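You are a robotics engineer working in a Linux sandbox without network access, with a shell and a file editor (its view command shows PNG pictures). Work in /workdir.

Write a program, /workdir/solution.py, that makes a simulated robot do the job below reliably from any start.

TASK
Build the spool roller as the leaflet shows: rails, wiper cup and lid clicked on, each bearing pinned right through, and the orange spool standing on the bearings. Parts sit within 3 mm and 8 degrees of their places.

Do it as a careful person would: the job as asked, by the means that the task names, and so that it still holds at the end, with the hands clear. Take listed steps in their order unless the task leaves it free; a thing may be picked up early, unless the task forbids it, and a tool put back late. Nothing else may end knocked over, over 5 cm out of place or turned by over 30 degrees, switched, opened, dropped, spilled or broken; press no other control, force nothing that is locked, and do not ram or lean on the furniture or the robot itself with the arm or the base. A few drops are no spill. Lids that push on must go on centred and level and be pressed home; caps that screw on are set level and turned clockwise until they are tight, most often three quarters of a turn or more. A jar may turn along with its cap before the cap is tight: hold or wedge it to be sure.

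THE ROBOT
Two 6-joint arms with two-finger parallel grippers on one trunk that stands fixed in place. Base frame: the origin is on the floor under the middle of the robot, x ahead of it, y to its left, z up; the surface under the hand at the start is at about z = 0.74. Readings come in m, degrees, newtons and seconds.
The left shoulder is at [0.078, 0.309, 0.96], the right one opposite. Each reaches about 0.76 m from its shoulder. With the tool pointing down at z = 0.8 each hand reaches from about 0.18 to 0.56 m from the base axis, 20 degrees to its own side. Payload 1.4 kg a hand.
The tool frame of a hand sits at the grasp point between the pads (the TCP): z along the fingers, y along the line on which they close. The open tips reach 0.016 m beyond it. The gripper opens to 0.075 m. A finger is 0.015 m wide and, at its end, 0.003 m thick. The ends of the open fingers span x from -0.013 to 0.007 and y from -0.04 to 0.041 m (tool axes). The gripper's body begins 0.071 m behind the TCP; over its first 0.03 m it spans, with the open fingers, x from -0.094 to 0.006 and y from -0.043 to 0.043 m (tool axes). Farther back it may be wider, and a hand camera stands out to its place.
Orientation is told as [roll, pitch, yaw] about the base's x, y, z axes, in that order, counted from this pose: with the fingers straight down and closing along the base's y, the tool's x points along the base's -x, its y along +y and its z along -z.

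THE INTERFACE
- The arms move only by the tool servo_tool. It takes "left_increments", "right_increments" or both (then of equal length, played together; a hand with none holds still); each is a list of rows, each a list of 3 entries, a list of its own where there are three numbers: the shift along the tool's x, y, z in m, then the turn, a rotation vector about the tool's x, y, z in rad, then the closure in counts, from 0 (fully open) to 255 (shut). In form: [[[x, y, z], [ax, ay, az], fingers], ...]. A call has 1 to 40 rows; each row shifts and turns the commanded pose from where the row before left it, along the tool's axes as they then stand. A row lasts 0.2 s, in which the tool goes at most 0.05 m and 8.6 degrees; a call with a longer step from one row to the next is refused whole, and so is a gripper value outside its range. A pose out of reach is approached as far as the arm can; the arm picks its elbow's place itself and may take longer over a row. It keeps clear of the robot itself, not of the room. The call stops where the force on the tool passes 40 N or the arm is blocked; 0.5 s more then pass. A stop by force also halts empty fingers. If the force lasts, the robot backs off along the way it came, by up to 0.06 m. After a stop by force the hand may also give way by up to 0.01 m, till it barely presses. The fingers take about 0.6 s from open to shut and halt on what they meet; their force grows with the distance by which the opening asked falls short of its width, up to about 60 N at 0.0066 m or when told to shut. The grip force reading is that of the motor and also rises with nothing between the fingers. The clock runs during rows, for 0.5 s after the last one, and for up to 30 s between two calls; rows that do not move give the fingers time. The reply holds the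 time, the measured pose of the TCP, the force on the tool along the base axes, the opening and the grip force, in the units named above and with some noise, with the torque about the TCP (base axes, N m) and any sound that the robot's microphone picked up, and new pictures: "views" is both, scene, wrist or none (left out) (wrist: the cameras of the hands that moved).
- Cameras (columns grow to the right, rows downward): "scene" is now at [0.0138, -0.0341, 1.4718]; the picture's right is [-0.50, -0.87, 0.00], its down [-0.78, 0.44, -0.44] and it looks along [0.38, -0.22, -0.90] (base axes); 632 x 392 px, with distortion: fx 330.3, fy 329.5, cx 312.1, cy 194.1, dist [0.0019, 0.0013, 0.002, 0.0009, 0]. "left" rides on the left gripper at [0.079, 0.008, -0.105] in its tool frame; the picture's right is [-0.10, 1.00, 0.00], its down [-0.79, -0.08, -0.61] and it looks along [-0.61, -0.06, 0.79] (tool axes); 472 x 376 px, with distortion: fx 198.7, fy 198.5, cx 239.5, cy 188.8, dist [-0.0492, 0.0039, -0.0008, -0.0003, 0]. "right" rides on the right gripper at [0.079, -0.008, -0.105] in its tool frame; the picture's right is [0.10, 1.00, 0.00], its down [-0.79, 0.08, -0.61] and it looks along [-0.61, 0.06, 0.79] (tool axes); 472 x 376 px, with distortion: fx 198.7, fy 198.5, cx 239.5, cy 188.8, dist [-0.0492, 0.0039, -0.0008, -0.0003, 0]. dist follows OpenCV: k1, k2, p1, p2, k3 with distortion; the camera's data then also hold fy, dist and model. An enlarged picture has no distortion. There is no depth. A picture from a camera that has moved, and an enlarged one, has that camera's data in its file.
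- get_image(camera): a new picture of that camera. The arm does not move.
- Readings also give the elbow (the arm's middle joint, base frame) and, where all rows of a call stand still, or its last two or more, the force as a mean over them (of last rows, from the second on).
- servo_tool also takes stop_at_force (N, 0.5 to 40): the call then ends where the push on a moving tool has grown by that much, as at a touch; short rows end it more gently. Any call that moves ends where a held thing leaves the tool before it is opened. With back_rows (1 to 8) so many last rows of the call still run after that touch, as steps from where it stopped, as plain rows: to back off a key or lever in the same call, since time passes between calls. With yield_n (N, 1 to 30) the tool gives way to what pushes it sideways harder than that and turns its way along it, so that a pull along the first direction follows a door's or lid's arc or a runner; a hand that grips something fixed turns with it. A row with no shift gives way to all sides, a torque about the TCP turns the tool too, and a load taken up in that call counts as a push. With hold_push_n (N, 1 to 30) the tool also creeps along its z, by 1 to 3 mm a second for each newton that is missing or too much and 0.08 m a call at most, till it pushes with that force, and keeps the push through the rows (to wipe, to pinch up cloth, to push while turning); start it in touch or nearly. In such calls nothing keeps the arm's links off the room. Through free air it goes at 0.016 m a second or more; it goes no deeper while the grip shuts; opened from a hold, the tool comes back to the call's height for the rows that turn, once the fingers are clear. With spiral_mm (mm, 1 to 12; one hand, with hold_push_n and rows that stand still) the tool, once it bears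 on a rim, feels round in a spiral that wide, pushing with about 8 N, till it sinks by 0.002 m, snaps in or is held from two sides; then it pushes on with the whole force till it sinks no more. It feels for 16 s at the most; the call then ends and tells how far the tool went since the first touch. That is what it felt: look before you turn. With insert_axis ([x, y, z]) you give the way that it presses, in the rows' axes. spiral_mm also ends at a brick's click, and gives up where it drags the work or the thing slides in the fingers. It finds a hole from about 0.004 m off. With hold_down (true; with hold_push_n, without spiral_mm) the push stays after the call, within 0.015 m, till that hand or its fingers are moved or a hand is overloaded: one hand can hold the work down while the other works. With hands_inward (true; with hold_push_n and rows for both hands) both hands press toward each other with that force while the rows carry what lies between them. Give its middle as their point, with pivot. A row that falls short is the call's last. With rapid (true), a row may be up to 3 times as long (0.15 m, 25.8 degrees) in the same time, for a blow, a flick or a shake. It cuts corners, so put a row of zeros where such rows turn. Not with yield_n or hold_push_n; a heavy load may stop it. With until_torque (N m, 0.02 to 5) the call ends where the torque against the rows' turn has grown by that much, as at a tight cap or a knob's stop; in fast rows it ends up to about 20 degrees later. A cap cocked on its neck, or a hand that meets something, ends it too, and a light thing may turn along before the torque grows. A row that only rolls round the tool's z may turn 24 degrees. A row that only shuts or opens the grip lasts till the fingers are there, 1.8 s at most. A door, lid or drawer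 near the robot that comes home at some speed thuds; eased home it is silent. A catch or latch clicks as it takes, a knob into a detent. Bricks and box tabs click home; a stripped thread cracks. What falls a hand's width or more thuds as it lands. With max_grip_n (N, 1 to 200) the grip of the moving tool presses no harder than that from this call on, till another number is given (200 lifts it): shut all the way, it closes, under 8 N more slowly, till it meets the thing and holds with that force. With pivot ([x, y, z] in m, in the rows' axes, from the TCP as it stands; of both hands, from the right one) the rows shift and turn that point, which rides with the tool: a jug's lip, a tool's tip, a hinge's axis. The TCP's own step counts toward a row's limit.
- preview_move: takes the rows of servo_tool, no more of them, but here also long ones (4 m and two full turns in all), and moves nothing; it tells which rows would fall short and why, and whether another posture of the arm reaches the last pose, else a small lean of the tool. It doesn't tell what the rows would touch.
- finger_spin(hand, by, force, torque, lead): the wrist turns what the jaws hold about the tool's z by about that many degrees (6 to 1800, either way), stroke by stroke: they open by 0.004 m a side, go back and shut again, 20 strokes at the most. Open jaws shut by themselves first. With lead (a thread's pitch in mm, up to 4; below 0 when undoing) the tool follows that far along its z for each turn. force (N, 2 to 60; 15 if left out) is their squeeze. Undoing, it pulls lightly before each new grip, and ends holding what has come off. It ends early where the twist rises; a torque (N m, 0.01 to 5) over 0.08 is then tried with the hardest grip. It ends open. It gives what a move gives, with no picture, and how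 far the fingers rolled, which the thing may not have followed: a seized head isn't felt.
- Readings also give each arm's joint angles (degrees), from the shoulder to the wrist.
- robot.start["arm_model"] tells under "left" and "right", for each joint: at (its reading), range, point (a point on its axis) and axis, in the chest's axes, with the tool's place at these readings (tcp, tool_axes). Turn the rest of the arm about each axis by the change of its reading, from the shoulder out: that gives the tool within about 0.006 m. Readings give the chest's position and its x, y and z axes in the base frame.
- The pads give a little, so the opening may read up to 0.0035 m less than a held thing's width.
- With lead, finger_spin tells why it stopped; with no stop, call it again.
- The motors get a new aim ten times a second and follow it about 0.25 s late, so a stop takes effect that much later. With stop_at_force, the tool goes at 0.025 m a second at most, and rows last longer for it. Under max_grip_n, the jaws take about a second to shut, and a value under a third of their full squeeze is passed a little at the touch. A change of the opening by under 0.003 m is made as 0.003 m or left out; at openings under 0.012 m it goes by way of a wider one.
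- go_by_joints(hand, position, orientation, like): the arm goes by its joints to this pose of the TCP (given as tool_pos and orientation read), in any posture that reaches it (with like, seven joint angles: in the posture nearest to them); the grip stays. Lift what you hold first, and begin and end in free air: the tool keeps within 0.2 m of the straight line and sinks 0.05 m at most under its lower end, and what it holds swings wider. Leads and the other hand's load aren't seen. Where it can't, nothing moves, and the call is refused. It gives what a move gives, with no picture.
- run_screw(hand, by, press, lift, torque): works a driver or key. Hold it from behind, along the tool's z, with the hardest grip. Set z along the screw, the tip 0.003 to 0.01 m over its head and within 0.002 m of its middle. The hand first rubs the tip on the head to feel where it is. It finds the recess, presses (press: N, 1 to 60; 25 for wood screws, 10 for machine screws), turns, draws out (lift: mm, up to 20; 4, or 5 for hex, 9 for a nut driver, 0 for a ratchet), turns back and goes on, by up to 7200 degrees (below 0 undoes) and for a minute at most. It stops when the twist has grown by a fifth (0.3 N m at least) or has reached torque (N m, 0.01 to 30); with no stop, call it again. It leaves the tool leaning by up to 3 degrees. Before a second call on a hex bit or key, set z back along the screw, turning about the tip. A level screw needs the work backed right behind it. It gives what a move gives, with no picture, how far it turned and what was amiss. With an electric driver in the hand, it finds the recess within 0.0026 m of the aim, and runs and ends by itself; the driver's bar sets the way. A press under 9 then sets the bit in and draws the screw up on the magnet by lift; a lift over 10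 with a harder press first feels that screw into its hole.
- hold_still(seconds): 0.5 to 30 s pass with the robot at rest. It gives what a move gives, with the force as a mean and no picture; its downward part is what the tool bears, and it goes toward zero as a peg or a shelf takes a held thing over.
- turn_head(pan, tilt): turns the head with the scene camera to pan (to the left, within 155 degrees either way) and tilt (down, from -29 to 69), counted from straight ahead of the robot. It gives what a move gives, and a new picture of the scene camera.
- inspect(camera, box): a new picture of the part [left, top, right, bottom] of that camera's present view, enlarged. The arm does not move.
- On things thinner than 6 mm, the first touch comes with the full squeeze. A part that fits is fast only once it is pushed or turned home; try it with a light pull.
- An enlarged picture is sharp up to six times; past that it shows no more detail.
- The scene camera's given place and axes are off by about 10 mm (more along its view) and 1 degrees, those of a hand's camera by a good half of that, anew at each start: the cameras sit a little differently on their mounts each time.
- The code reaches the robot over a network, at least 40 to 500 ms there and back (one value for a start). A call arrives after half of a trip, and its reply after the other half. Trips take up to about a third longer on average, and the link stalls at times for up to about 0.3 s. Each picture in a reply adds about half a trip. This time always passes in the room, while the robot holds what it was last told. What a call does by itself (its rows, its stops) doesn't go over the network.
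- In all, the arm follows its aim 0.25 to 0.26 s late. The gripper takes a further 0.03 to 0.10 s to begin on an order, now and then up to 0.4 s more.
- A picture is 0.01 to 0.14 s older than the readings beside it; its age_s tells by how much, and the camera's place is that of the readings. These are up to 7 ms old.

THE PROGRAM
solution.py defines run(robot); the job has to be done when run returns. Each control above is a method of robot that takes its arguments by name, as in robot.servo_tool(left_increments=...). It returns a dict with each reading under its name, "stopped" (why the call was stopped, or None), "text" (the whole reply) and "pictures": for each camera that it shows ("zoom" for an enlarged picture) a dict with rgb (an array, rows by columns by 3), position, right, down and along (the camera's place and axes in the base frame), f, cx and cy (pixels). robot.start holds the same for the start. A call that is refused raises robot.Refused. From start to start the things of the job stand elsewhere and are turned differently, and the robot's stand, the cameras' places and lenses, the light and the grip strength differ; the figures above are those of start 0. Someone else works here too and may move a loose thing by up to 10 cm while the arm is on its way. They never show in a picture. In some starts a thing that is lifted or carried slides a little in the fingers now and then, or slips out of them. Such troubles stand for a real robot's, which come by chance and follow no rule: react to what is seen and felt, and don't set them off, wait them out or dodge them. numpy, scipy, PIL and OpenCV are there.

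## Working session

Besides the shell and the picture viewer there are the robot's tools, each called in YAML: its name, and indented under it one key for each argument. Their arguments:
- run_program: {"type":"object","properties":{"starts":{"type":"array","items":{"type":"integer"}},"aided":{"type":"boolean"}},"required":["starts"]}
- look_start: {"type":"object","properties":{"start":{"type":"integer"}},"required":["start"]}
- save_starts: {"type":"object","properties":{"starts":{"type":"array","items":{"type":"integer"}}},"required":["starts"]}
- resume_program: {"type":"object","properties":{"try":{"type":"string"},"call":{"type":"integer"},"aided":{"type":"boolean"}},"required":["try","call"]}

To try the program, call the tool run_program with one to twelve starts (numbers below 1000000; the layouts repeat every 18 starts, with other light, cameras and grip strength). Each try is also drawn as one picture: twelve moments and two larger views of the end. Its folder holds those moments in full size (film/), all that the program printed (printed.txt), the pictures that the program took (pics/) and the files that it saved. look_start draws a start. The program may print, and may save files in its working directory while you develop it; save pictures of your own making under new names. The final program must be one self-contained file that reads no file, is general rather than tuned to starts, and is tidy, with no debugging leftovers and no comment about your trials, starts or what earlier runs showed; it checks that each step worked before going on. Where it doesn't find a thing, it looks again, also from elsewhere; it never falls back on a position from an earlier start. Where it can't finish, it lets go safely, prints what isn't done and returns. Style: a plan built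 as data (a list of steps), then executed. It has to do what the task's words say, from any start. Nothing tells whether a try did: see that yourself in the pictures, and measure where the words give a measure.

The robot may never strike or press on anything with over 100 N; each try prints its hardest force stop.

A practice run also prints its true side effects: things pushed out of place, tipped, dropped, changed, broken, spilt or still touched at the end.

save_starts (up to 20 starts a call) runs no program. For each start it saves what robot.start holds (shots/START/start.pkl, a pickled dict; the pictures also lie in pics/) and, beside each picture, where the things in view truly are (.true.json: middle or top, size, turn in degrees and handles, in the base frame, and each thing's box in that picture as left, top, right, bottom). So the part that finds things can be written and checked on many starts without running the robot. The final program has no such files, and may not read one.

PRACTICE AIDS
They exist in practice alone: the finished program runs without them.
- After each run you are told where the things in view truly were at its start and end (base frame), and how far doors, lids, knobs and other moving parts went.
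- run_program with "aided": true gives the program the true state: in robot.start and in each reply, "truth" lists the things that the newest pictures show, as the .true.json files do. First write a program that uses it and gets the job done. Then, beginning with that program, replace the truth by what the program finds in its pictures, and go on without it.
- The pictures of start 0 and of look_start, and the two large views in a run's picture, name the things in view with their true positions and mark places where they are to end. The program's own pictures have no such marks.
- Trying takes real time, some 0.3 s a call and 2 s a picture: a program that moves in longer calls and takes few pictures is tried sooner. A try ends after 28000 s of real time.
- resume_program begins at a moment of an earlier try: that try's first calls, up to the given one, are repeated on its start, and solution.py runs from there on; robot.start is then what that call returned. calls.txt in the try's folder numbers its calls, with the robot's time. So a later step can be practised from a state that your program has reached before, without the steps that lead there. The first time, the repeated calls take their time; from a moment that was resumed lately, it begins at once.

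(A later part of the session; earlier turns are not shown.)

```bash
cd /workdir && cat src/p4_parts.py src/p5_survey.py
```

```text
# ---------------------------------------------------------------- parts, grips and seats

@dataclass
class Grip:
    hold: np.ndarray        # the part's pose in the tool's frame
    width: float            # mm
    cost: float = 0.0
    for_fitting: bool = True


def grip(anchor, closing, approach, pad, width, **more):
    """The grip that puts a point of the part (mm) between the pads at pad (the tool's x and z, mm)."""
    R = np.c_[np.cross(closing, approach), closing, approach]
    return Grip(shift(pad[0], 0, pad[1]) @ inv(pose(R, np.array(anchor) * MM)), width, **more)


def from_above(lean):
    return spin(-np.radians(lean) * EY) @ -EZ


def all_round(anchor, closing, pad, width, step=15):
    """Grips from every side, for taking a part out of a tight spot or turning it over."""
    return [grip(anchor, closing, spin(np.radians(a) * closing) @ np.cross(closing, EX), pad, width,
                 cost=1.0, for_fitting=False) for a in range(0, 360, step)]


@dataclass
class Rest:
    """A way for a part to lie on the bench."""
    turned: np.ndarray
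    yaws: range
    lift: float = 0         # mm that a holder keeps it off the table
    holder: Shape = None
    steady: bool = True     # whether the part may be set down like this
    lit_above: float = -1   # mm over the table from where it shows its colour


@dataclass(eq=False)
class Kind:
    name: str
    colour: str
    shape: Shape
    symmetries: np.ndarray
    rests: list
    grips: list
    squeeze: float = 200
    weight: float = 0       # newtons, if that is enough to matter
    mirrors: bool = False   # it reflects its surroundings, so that its outline between the fingers can't be trusted
    rolls: tuple = (0,)     # degrees by which the fingers may meet it askew, and set it straight as they shut

    def __post_init__(self):
        self.grips = [g for g in self.grips if hand_shape(round(g.width) + 16, True).distance(
            apply(g.hold, self.shape.skin)) > 6 * MM]

    @property
    def centre(self):
        return (self.shape.skin.min(0) + self.shape.skin.max(0)) / 2

    @property
    def size(self):
        return np.ptp(self.shape.skin, axis=0).max()

    def resting(self, rest):
        """The part's pose when it rests over the origin of the table's plane."""
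        T = rest.turned @ pose(p=-self.centre)
        return moved(T, (rest.lift * MM - apply(T, self.shape.skin)[:, 2].min()) * EZ)


UPRIGHT, ON_EDGE, UPSIDE_DOWN = np.eye(4), turn(EX, 90), turn(EX, 180)
ANY_WAY, HALF_ROUND, ALL_ROUND = range(1), range(0, 180, 10), range(0, 360, 10)
ROUND = turn(EZ, np.arange(0, 360, 5))
ROUND_BOTH_WAYS = np.concatenate([ROUND, UPSIDE_DOWN @ ROUND])
LEANS = range(0, 50, 5)
CUP_RESTS = [Rest(UPRIGHT, ANY_WAY), Rest(ON_EDGE, ALL_ROUND), Rest(UPSIDE_DOWN, ANY_WAY, steady=False)]

BASE = Kind("base", "pale", base_shape(), UPRIGHT[None], [Rest(UPRIGHT, ALL_ROUND)], [])
RAIL = Kind(
    "rail", "blue", rail_shape(), turn(EZ, [0, 180]),
    [Rest(UPRIGHT, HALF_ROUND), Rest(ON_EDGE, ALL_ROUND), Rest(turn(EY, 90), ALL_ROUND),
     Rest(UPSIDE_DOWN, HALF_ROUND, steady=False)],
    [*(grip((x, 0, 20), EY, from_above(a), (-2, 6), 20.5, cost=abs(x) / 20) for a in LEANS for x in (0, -12)),
     *(g for x in (-40, 0, 40) for g in all_round((x, 0, 18), EY, (-2, 7), 20.5)),
     *(g for closing in (EZ, -EZ) for g in all_round((25, 0, 17.75), closing, (-1, 10), 35.5))],
    rolls=(0, -7, 7, -14, 14))
BEARING = Kind(
    "bearing", "pale", bearing_shape(), ROUND_BOTH_WAYS,
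    [Rest(ON_EDGE, HALF_ROUND, 3, Shape().box((-32, 32), (-14, 14), (0, 12)), lit_above=27),
     Rest(ON_EDGE, HALF_ROUND, lit_above=24), Rest(UPRIGHT, ANY_WAY)],
    [grip((0, 0, 0), EZ, EX, (1.5, 14.5), 9),
     *(grip((0, 0, 0), EY, from_above(a), (x, 14), 30, cost=1.0, for_fitting=False)
       for a, x in ((45, 3.5), (55, 3.5), (35, 3.5), (-35, -4.5)))],
    mirrors=True)
PIN = Kind(
    "pin", "pale", pin_shape(), ROUND,
    [Rest(ON_EDGE, ALL_ROUND, 11, Shape().box((-24, 24), (-17, 14), (0, 4)).box((-8, 8), (-11, -6), (0, 19))),
     Rest(turn(EX, 99), ALL_ROUND), Rest(UPRIGHT, ANY_WAY, steady=False)],
    [*(grip((0, 0, -8.5), EY, from_above(90 + a), (-0.5, 10.5), 16, cost=abs(a - 15) / 20) for a in (5, 10, 12, 15, 20)),
     *all_round((0, 0, -5), EY, (0, 11.5), 16)])
CUP = Kind("cup", "green", cup_shape(), ROUND, CUP_RESTS,
           [*(grip((0, 0, 13), EY, from_above(a), (0, 8), 29.5) for a in LEANS),
            *all_round((0, 0, 13), EY, (0, 8), 29.5)])
PLUG = Kind("plug", "yellow", plug_shape(), ROUND_BOTH_WAYS, [Rest(UPRIGHT, ANY_WAY), Rest(ON_EDGE, HALF_ROUND)],
            [grip((0, 0, 7), EY, from_above(a), (1, 11), 18.9) for a in LEANS], squeeze=12)
LID = Kind("lid", "green", lid_shape(), ROUND, CUP_RESTS,
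           [*(grip((0, 0, 12), EY, from_above(a), (0, 8), 29.5) for a in LEANS),
            *all_round((0, 0, 10), EY, (0, 10), 29.5)])
SPOOL = Kind(
    "spool", "orange", spool_shape(), ROUND_BOTH_WAYS,
    [Rest(ON_EDGE, HALF_ROUND, 6, Shape().box((-53, 53), (-28, 28), (0, 26))), Rest(ON_EDGE, HALF_ROUND, steady=False)],
    [grip((0, 0, 0), EZ, EX, (-3, 50), 44)], weight=2.5)
KINDS = [BASE, RAIL, SPOOL, CUP, LID, PLUG, PIN, BEARING]  #D


@dataclass(eq=False)
class Part:
    kind: Kind
    pose: np.ndarray

    @property
    def body(self):
        return self.kind.shape, self.pose

    @property
    def middle(self):
        return apply(self.pose, self.kind.centre)


@dataclass(eq=False)
class Seat:
    """A step of the plan: where a part belongs, in the base plate's frame, and how it gets there."""
    name: str
    kind: Kind
    pose: np.ndarray
    way_in: np.ndarray
    travel: float           # mm from the first touch to the seat
    let_go: float = 0       # mm short of the seat where the fingers may leave it
    clicks: bool = False    # it is pressed until it snaps
    pinched: bool = False   # it is started by hand, and then pinched home between the fingertips
    play: float = 2.5       # mm that a picture may show it off the seat
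    lead: float = 0         # mm of the travel that come before the tight fit
    keyed: bool = False     # a square socket underneath has to meet a square peg

    @property
    def symmetries(self):
        return turn(EZ, range(0, 360, 90)) if self.keyed else self.kind.symmetries

    @property
    def side(self):
        return np.sign(self.pose[1, 3])

    def stand_off(self, frame):
        """The way from the seat to where the part waits while the hand looks."""
        return (12 * EZ - frame[:3, :3] @ self.way_in * (self.travel + 8)) * MM


DECK, RAIL_WIDTH, PIN_HEAD = 11.7, 20.5, 12
AXLE = DECK + 27
SIDES = {"left": 1, "right": -1}
CORNERS = [(f"{end} {side}", x, y) for side, y in SIDES.items() for end, x in (("far", 65), ("near", -19))]

PLAN = [
    *(Seat(f"{side} rail", RAIL, shift(23, 20.5 * y, DECK), -EZ, 9, clicks=True) for side, y in SIDES.items()),
    *(Seat(f"{name} bearing", BEARING, shift(x, 20.5 * y, AXLE - 0.7) @ ON_EDGE, -EZ, 24.2, let_go=15, play=4)
      for name, x, y in CORNERS),
    *(Seat(f"{name} pin", PIN, shift(x, 30.75 * y, AXLE) @ turn(EX, 90 * y), -y * EY, 23,
           let_go=9, pinched=True, play=1.5) for name, x, y in CORNERS),
    Seat("wiper cup", CUP, shift(-71, 0, DECK), -EZ, 9, clicks=True, keyed=True),
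    Seat("felt plug", PLUG, shift(-71, 0, DECK + 25), -EZ, 17, let_go=4, play=6),
    Seat("wiper lid", LID, shift(-71, 0, DECK + 22), -EZ, 16, clicks=True, lead=10),
    Seat("spool", SPOOL, shift(23, 0, AXLE + 73.4) @ ON_EDGE, -EZ, 14),
]


# ---------------------------------------------------------------- finding the parts

def largest_patch(mask):
    labels, count = ndimage.label(mask)
    return labels == np.bincount(labels[mask], minlength=2).argmax() if count else mask


def mat_bounds(view):
    """The mat's least and greatest x and y."""
    patch = largest_patch(ndimage.binary_opening(view.mat, iterations=int(view.f / 300) + 1))
    if patch.sum() < 500:
        raise Trouble("the mat is not in view")
    points = view.ground(np.argwhere(patch)[:, ::-1])[:, :2]
    return np.percentile(points, (0.5, 99.5), axis=0)


def bench_view(robot, pan):
    """The head camera's whole picture, and a sharp one of the mat, pieced together from enlarged ones."""
    whole = robot.turn_head(pan=pan, tilt=55)["pictures"]["scene"]
    overview = View(whole)
    xs, ys = (mat_bounds(overview) + [(-0.07, -0.1), (0.01, 0.17)]).T
    corners = overview.pixels(np.array(list(product(xs, ys, (TABLE, TABLE + 0.06)))))
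    low, high = corners.min(0).clip(0), np.minimum(corners.max(0), overview.size)
    zoom = min(6, 1250 / overview.f)
    tile = overview.size / zoom
    size, centre = tuple(((high - low) * zoom).astype(int)), (overview.centre - low) * zoom
    rgb = np.zeros(size[::-1] + (3,), np.uint8)
    counts = np.ceil((high - low) / (tile - 8)).astype(int)
    for corner in product(*map(np.linspace, low - 4, high + 4 - tile, counts)):
        corner = np.clip(corner, 0, overview.size - tile)
        piece = robot.inspect(camera="scene", box=[*corner.tolist(), *(corner + tile).tolist()])["pictures"]["zoom"]
        (left, top), (right, bottom) = corner.astype(int), (corner + tile).astype(int)
        gain = whole["rgb"][top:bottom, left:right].mean((0, 1)) / piece["rgb"].mean((0, 1))
        scale = overview.f * zoom / piece["f"]
        placing = np.c_[scale * np.eye(2), centre - scale * np.array([piece["cx"], piece["cy"]])]
        cv2.warpAffine((piece["rgb"] * gain).clip(0, 255).astype(np.uint8), placing, size, rgb,
                       cv2.INTER_LINEAR, cv2.BORDER_TRANSPARENT)
    return overview, View(dict(whole, rgb=rgb, f=overview.f * zoom, cx=centre[0], cy=centre[1]), overview.cast)


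def find_leaflet(view, bounds):
    guess = pose(p=(bounds[1, 0], bounds[:, 1].mean(), TABLE))
    shape = leaflet_shape()
    fits = [fit(view, [(shape, T)], [], T, spread((20, 30, 0.1), (0.1, 0.1, 6)))
            for T in (guess @ shift(y=y) for y in (-120, -40, 40, 120))]
    best = int(np.argmax([f.match for f in fits]))
    log("  leaflet", [round(f.match, 2) for f in fits])  #D
    return shape, fits[best].change @ guess @ shift(y=(-120, -40, 40, 120)[best])


def filled(view, hulls, corner, size):
    """The pixels that convex hulls cover in a window of the view."""
    mask = np.zeros(tuple(size)[::-1], np.uint8)
    for hull in hulls:
        pixels = (view.pixels(hull) - corner).clip(-5000, 5000)
        cv2.fillConvexPoly(mask, cv2.convexHull(np.round(4 * pixels).astype(np.int32)), 1, shift=2)
    return mask


def silhouette(view, bodies):
    return filled(view, [apply(T, hull) for shape, T in bodies for hull in shape.hulls], (0, 0), view.size)


def stamp(view, mask, kind, T, lit_above):
    """How well a kind's silhouette fits the mask near a pose, and the pose where it fits best."""
    middle = apply(T, kind.centre)
    scale = view.f / np.linalg.norm(middle - view.eye)
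    hulls = [points[points[:, 2] > TABLE + lit_above * MM] for points in (apply(T, h) for h in kind.shape.hulls)]
    outline = view.pixels(np.vstack(hulls))
    corner = np.floor(outline.min(0) - 4 * MM * scale).astype(int)
    size = np.ceil(outline.max(0) + 4 * MM * scale).astype(int) - corner
    reach = int(0.4 * kind.size * scale)
    window = cv2.warpAffine(mask, np.c_[np.eye(2), reach - corner], tuple((size + 2 * reach).tolist()))
    scores = cv2.matchTemplate(window, filled(view, hulls, corner, size), cv2.TM_CCOEFF_NORMED)
    _, score, _, where = cv2.minMaxLoc(scores)
    return score, moved(T, view.ground(view.pixels(middle) + where - reach, middle[2] - TABLE) - middle)


def fit_part(view, kind, T, others, frame, doubt):
    """Fits a part near the pose T; a fit that does not lie on the part's colour is no match."""
    found = fit(view, [(kind.shape, T)], others, frame, doubt)
    T = found.change @ T
    points = apply(T, kind.shape.skin)
    points = points[view.shows(points)]
    for shape, place in [(kind.shape, T), *others]:
        points = points[~shape.hides(apply(inv(place), points), apply(inv(place), view.eye), -0.15 * MM)]
    if not len(points):
        return replace(found, match=0.0)
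    pixels, mask = view.pixels(points), view.masks["grey" if kind.colour == "pale" else kind.colour]
    share = sample(mask.astype(np.float32), 0.75 * pixels + 0.25 * pixels.mean(0)).mean()
    log("   colour %.2f" % share)  #D
    return found if share > 0.3 else replace(found, match=0.0)


def explained(view, body):
    """The share of the picture's edges within a body's silhouette that are the body's own."""
    near = np.zeros(view.size[::-1], np.uint8)
    near[tuple(np.round(view.pixels(visible_edges(view, [body], [], 1)[0])).astype(int).T[::-1])] = 1
    inside = cv2.erode(silhouette(view, [body]), np.ones((3, 3))) > 0
    strength = (np.sqrt(view.tensor(1)[inside][:, ::2].sum(1)) - 0.12).clip(0, 0.3)
    return (strength @ cv2.dilate(near, np.ones((4, 4)))[inside] + 1) / (strength.sum() + 1)


@dataclass
class Find:
    score: float
    part: Part
    holders: list


def examine(view, masks, kind, pixel, others):
    """The ways in which the patch around a pixel could be a part of the given kind."""
    finds = []
    for rest in kind.rests:
        resting = kind.resting(rest)
        foot = view.ground(pixel, apply(resting, kind.centre)[2]) * (1, 1, 0) + TABLE * EZ
        score, T = max((stamp(view, masks[kind.colour], kind, moved(turn(EZ, yaw) @ resting, foot), rest.lit_above)
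                        for yaw in rest.yaws), key=lambda found: found[0])
        holders = [(rest.holder, T @ inv(resting))] if rest.holder else []
        around = silhouette(view, holders) > silhouette(view, [(kind.shape, T)])
        if score > 0.4 and masks["dark"][around].sum() >= 0.25 * around.sum():
            finds.append(Find(score - 0.15 * (not rest.steady), Part(kind, T), holders))
            if holders:
                break
    finds = [find for find in finds if find.score > max(f.score for f in finds) - 0.2]
    for find in finds:
        found = fit(view, [find.part.body], others + find.holders, pose(p=find.part.middle),
                    spread((2.5, 2.5, 0.2), (0.2, 0.2, 6)), seeds=2)
        find.part.pose = found.change @ find.part.pose
        log("    ", kind.name, find.part.middle / MM, "stamp %.2f match %.2f expl %.2f" % (find.score, found.match, explained(view, find.part.body) if found.count >= 20 else 0))  #D
        find.holders = [(shape, found.change @ T) for shape, T in find.holders]
        find.score = (find.score + 2 * found.match + explained(view, find.part.body)) / 4 if found.count >= 20 else 0
    return finds


def find_parts(view, wanted, known, bounds, ruled_out):
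    """Finds as many as it can of the wanted kinds within the bounds, apart from the known bodies and
    from the points that are ruled out."""
    wanted, known, masks, finds = list(wanted), list(known), dict(view.masks), []
    scale = view.f / (view.eye[2] - TABLE) / 1.3
    brush = cv2.getStructuringElement(cv2.MORPH_ELLIPSE, (2 * round(1.3 * MM * scale) + 1,) * 2)
    for group in ([BASE], [RAIL], [SPOOL], [CUP, LID], [PLUG], [PIN, BEARING]):
        colour = group[0].colour
        while any(kind in wanted for kind in group):
            free = masks[colour] > cv2.dilate(silhouette(view, known), brush)
            masks[colour] = cv2.morphologyEx(free.astype(np.uint8), cv2.MORPH_OPEN, brush)
            _, _, sizes, pixels = cv2.connectedComponentsWithStats(masks[colour])
            readings = []
            for area, pixel in zip(sizes[1:, 4], pixels[1:]):
                point = view.ground(pixel, 10 * MM)
                breadth = np.sqrt(area) * np.linalg.norm(point - view.eye) / view.f
                if ((bounds[0] < point[:2]) & (point[:2] < bounds[1])).all():
                    options = [find for kind in group if kind in wanted and 0.2 < breadth / kind.size < 1.6
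                               for find in examine(view, masks, kind, pixel, known)]
                    readings += sorted(options, key=lambda find: -find.score)[:1]
            before = len(finds)
            for find in sorted(readings, key=lambda find: -find.score):
                taken = ruled_out + [other.part.middle for other in finds]
                apart = all(np.linalg.norm(find.part.middle - point) > 14 * MM for point in taken)
                if find.score > 0.55 and find.part.kind in wanted and apart:
                    wanted.remove(find.part.kind)
                    known.append(find.part.body)
                    finds.append(find)
            if len(finds) == before:
                break
    return finds
```

```bash
cd /workdir && cat src/p6_reach.py
```

```text
# ---------------------------------------------------------------- choosing grips and ways

LOOK_BACK = 55      # mm that the hand stands back from a part to look at it
BACK_OFF = 40       # mm that it draws back after letting go
LIFT = 30           # mm that a part is lifted straight up
SLACK = 6           # mm between each open finger and the part
EASE = 2.5          # mm by which each finger at least leaves a part that is seated
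DETOUR = 2.5        # the cost of setting a part down on the way
SQUEEZING_BY = 10   # the cost of a way that leaves the hand no berth
CHEST = Shape().box((-200, 178), (-450, 450), (800, 868), 300), np.eye(4)


def clearance(points, bodies):
    """The least distance of points from the table, the robot's chest plate and the bodies."""
    least = points[:, 2].min() - TABLE
    for shape, T in (CHEST, *bodies):
        least = min(least, shape.distance(apply(inv(T), points)))
    return least


def hand_is_clear(poses, gap, bodies, margin=0):
    """Whether the hand keeps off everything; the farther from the fingertips, the wider the berth."""
    skin = hand_shape(round(gap), True).skin
    back = -skin[:, 2] / MM
    return all(clearance(apply(np.array(poses), skin[zone]).reshape(-1, 3), bodies) >= (berth + margin) * MM
               for zone, berth in ((back <= 11, 1), ((back > 11) & (back <= 60), 2.5), (back > 60, 5)))


def drawing_back(T, length=BACK_OFF):
    return [T @ shift(z=-share * length) for share in (0, 0.2, 0.5, 1)]


def widest_opening(T, width, bodies):
    """The gap in mm to which the fingers can open round a part at a pose of the tool, and draw back."""
    gaps = [width + 2 * e for e in (SLACK, 4.5, 3)]
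    return next((gap for gap in gaps if hand_is_clear(drawing_back(T), gap, bodies)), width + 2 * EASE)


def awkwardness(arm, poses, lift=0 * EZ, back=0, force=0 * EZ):
    """The cost of tool poses from which an arm also has to lift, to stand back, and to press."""
    outline = np.vstack(hand_shape(20, True).hulls)
    tilt = angle(poses[..., :3, 2], -EZ)
    usable = tilt < 62
    usable[usable] = (poses[usable][:, 2, :3] @ outline.T).min(1) + poses[usable][:, 2, 3] > TABLE
    costs, poses = np.full(usable.shape, np.inf), poses[usable]
    if len(poses):
        q, lifted, behind = arm.joints_for(np.array([poses, moved(poses, lift), poses @ shift(z=-back)]))
        room = arm.chain.room(np.array([q, lifted, behind])).min(0)
        room = np.minimum(room, arm.chain.room(q + arm.lean_into(q, force)) + 3)
        wrist, elbow = np.degrees(q[:, 4:]) / (60, 120), np.degrees(q[:, 2] - arm.chain.bend)
        cost = (tilt[usable] / 30) ** 2 + 3 * np.exp(-room.clip(0) / 5) + (wrist ** 2).sum(1) + np.exp((30 - elbow) / 8)
        costs[usable] = np.where(room > 2.5, cost, np.inf)
    return costs


def cheapest(poses, costs, way, gap, bodies):
    """The cheapest of the tool's poses whose way is clear; a tight one only if there is no other."""
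    for (margin, extra), k in product(((0, 0), (-2.5, SQUEEZING_BY)), np.argsort(costs)[:24]):
        if np.isfinite(costs[k]) and hand_is_clear(way(poses[k]), gap, bodies, margin):
            return costs[k] + extra, poses[k]
    return np.inf, None


def best_pick(arm, kind, place, grip, bodies, rolls=(0,)):
    """The cost and the tool's pose for taking a part from a place, or for setting it down there."""
    poses = (place @ kind.symmetries @ inv(grip.hold))[:, None] @ shift(z=8) @ turn(EX, rolls) @ shift(z=-8)
    costs = awkwardness(arm, poses, LIFT * MM * EZ, LOOK_BACK) + np.abs(rolls) / 7
    return cheapest(poses.reshape(-1, 4, 4), costs.ravel(), lambda T: drawing_back(T, LOOK_BACK),
                    grip.width + 2 * SLACK, bodies)


def best_fitting(arm, seat, frame, grip, bodies):
    """The cost and the tool's pose for putting a held part on its seat."""
    way_in = frame[:3, :3] @ seat.way_in
    poses = frame @ seat.pose @ seat.symmetries @ inv(grip.hold)
    out, end = seat.stand_off(frame), -way_in * seat.let_go * MM
    costs = awkwardness(arm, poses, out, BACK_OFF, way_in * 25 * seat.clicks)
    return cheapest(poses, costs, lambda T: [moved(T, out), *drawing_back(moved(T, end))],
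                    grip.width + 2 * EASE, bodies)


def best_pinch(arm, seat, frame, out, higher, bodies):
    """The cost and the tool's pose for straddling a rail and the head of a pin that is out by some mm.
    The hand is rolled a little, so that the inner fingertip stays above the pin's tip, and it may be
    raised by some mm more."""
    middle = frame @ pose(p=seat.pose[:3, 3]) @ shift(y=seat.side * (out + PIN_HEAD - RAIL_WIDTH) / 2)
    poses = middle @ turn(EY, -np.array(LEANS)) @ turn(EX, -6 * seat.side) @ FINGERS_DOWN @ shift(z=-19.8 - higher)
    return cheapest(poses, awkwardness(arm, poses, back=BACK_OFF), drawing_back,
                    RAIL_WIDTH + PIN_HEAD + out + 10, bodies)


def vantage(arm, target, height, turned, bodies):
    """A pose in free air from which the hand's camera sees the bench around a target."""
    lean, roll, yaw = turned
    way = (target - arm.chain.origin) * (1, 1, 0)
    spot = arm.chain.origin + unit(way) * np.clip(np.linalg.norm(way) - 0.06, 0.28, 0.39 + 0.003 * lean)
    T = (pose(p=(*spot[:2], TABLE + height * MM)) @ turn(EZ, np.degrees(np.arctan2(way[1], way[0])))
         @ turn(EY, -lean) @ turn(EX, roll * SIDES[arm.side]) @ turn(EZ, yaw * SIDES[arm.side]) @ FINGERS_DOWN)
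    while T[2, 3] < TABLE + 0.22 and not hand_is_clear([T], WIDE_OPEN, bodies, 24):
        T = moved(T, 0.02 * EZ)
    return T


def meeting(holder, viewer, hold, spot, bodies):
    """Tool poses, low over the bench, at which one hand shows the underside of a part to the other's camera."""
    side = SIDES[holder.side]
    for height, yaw, back in product((80, 110, 140, 180), (20, 35, 5), (0, 40)):
        frame = pose(p=spot) @ shift(-back, 40 * side, height) @ turn(EZ, -side * yaw)
        shown = frame @ turn(EX, -65 * side) @ inv(hold)
        looking = frame @ shift(y=-75 * side, z=-5) @ turn(EZ, 90 * side) @ turn(EY, -52) @ FINGERS_DOWN
        if all(arm.chain.room(arm.joints_for(T)) > 6 and hand_is_clear([T], gap, bodies, 16)
               for arm, T, gap in ((holder, shown, 30), (viewer, looking, WIDE_OPEN))):
            return shown, looking
    raise Trouble("the hands have no room to meet")


def free_spots(arms, part, bounds, bodies):
    """A few places on the mat, well apart, where both arms can reach a part that is set down."""
    xs, ys = (np.arange(low + 0.035, high - 0.035, 0.02) for low, high in bounds.T)
    spots = np.array([(x, y, TABLE) for x, y in product(xs, ys) if x > 0.27])
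    ground = np.vstack([apply(T, shape.skin) for shape, T in bodies])[:, :2]
    room = KDTree(ground).query(spots[:, :2])[0] - part.kind.size / 2
    reach = np.max([np.linalg.norm((spots - arm.chain.origin)[:, :2], axis=1) for arm in arms], 0)
    merit = np.minimum(room, 0.045) - 0.5 * reach.clip(0.42) - 0.05 * np.linalg.norm(spots - part.middle, axis=1)
    chosen = []
    for k in np.argsort(-merit):
        if len(chosen) < 6 and room[k] > 8 * MM and all(np.linalg.norm(spots[k] - s) > 0.07 for s in chosen):
            chosen.append(spots[k])
    return chosen


def stopping_places(kind, spots):
    return [moved(turn(EZ, yaw) @ kind.resting(rest), spot) for spot in spots for rest in kind.rests
            if rest.steady and not rest.holder for yaw in rest.yaws[::2]]


@dataclass
class Carry:
    cost: float
    part: Part
    arm: Arm
    grip: Grip
    stop: np.ndarray        # where the part is set down to be taken anew, or None if it goes to its seat
    topples: bool = False   # it is left leaning there, to fall over
    mishaps: int = 0


def cheapest_carry(carries):
    return min((c for c in carries if c and np.isfinite(c.cost)), key=lambda carry: carry.cost, default=None)


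def plan_carry(arms, part, seat, frame, spots, bodies):
    """The first carry of the cheapest route from a part's place to its seat, or None. Places and grips
    form a graph; a link's cost is first guessed without regard to obstacles, and checked once it is used."""
    kind = part.kind
    hands = [(arm, g) for arm in arms for g in kind.grips if spots or g.for_fitting]
    places = [part.pose] + stopping_places(kind, spots)
    turned = np.array(places)[:, None] @ kind.symmetries[::1 + len(kind.symmetries) // 36]
    guesses = np.array([awkwardness(arm, turned @ inv(g.hold), LIFT * MM * EZ, LOOK_BACK).min(1) for arm, g in hands])
    extra = np.array([0.01 + g.cost for _, g in hands])
    count, end = len(places), len(places) + len(hands)
    links = np.full((end + 1, end + 1), np.inf)
    links[:count, count:end] = guesses.T + extra
    links[count:end, 1:count] = guesses[:, 1:] + DETOUR
    links[count:end, end] = [0.01 if g.for_fitting else np.inf for _, g in hands]
    checked = set()
    while len(checked) < 400:
        costs, before = dijkstra(links, indices=0, return_predecessors=True)
        if not np.isfinite(costs[end]):
            break
        route = [end]
        while route[0]:
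            route.insert(0, before[route[0]])
        unchecked = [link for link in map(tuple, map(sorted, zip(route, route[1:]))) if link not in checked]
        if not unchecked:
            return Carry(costs[end], part, *hands[route[1] - count], None if route[2] == end else places[route[2]])
        a, b = unchecked[-1] if unchecked[-1][1] == end else unchecked[0]
        checked.add((a, b))
        if b == end:
            arm, g = hands[a - count]
            links[a, b] = 0.01 + max(best_fitting(arm, seat, frame, replace(g, hold=g.hold @ turn(EZ, key)), bodies)[0]
                                     for key in range(0, 90 if seat.keyed else 1, 15))
        else:
            arm, g = hands[b - count]
            cost = best_pick(arm, kind, places[a], g, bodies, (0,) if a else kind.rolls)[0]
            links[a, b], links[b, a] = cost + extra[b - count], cost + DETOUR if a else np.inf
    log("   no route", len(checked))  #D
    return None


def plan_toppling(arms, part, spots, bodies):
    """For a part that no grip can turn far enough: the cheapest carry that leaves it leaning, or None."""
    kind, carries = part.kind, []
    leaning = kind.resting(Rest(turn(EX, 65) @ pose(part.pose[:3, :3]), ANY_WAY))
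    stops = [moved(turn(EZ, yaw) @ leaning, spot) for spot in spots[:3] for yaw in range(0, 360, 45)]
    for arm, g in product(arms, kind.grips):
        cost = best_pick(arm, kind, part.pose, g, bodies)[0]
        for stop in stops if np.isfinite(cost) else ():
            carries.append(Carry(cost + best_pick(arm, kind, stop, g, bodies)[0], part, arm, g, stop, True))
    return cheapest_carry(carries)


def way_through_air(arm, goal, load, bodies):
    """Postures from where the arm is to the goal, as low as keeps the hand and its load clear."""
    skin = np.vstack([hand_shape(round(arm.gap), True).skin, *(apply(T, s.skin) for s, T in load)])
    ends = np.array([arm.q, arm.joints_for(goal)])
    if not arm.chain.room(ends[1]) > -1:
        raise Trouble("a place is out of the arm's reach")
    up = np.zeros((2, 6))
    up[:, 1:3] = EZ @ np.linalg.pinv(arm.chain.levers(ends)[:, 1:3], rcond=0.05)
    at_ends = [clearance(apply(T, skin), bodies) for T in arm.pose_at(ends)]
    best, widest = None, -np.inf
    for rise in ((0, 0), (20, 20), (40, 40), (0, 60), (60, 0), (70, 70), (40, 120), (120, 40), (120, 120), (180, 180)):
        tops = np.clip(ends + up * np.array(rise)[:, None] * MM, arm.chain.low + 0.03, arm.chain.high - 0.03)
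        corners = [ends[0], *tops, ends[1]]
        way = np.vstack([np.linspace(a, b, int(np.abs((b - a) * STIFFNESS ** 0.5).max() / 0.3) + 2)[1:]
                         for a, b in zip(corners, corners[1:]) if np.abs(b - a).max() > 1e-6] or ends[1:])
        poses = arm.pose_at(way)
        from_ends = np.linalg.norm(poses[:, None, :3, 3] - arm.pose_at(ends)[:, :3, 3], axis=2)
        wanted = np.minimum((at_ends + 0.15 * from_ends).min(1) - 1.5 * MM, (28 if load else 20) * MM)
        spare = np.inf
        for T, need in zip(poses, wanted):
            spare = min(spare, clearance(apply(T, skin), bodies) - need)
            if spare < widest:
                break
        if spare > widest:
            best, widest = way, spare
        if widest >= 0:
            break
    log("   way rise", rise, "spare %.1f" % (widest / MM), len(best))  #D
    return best
```

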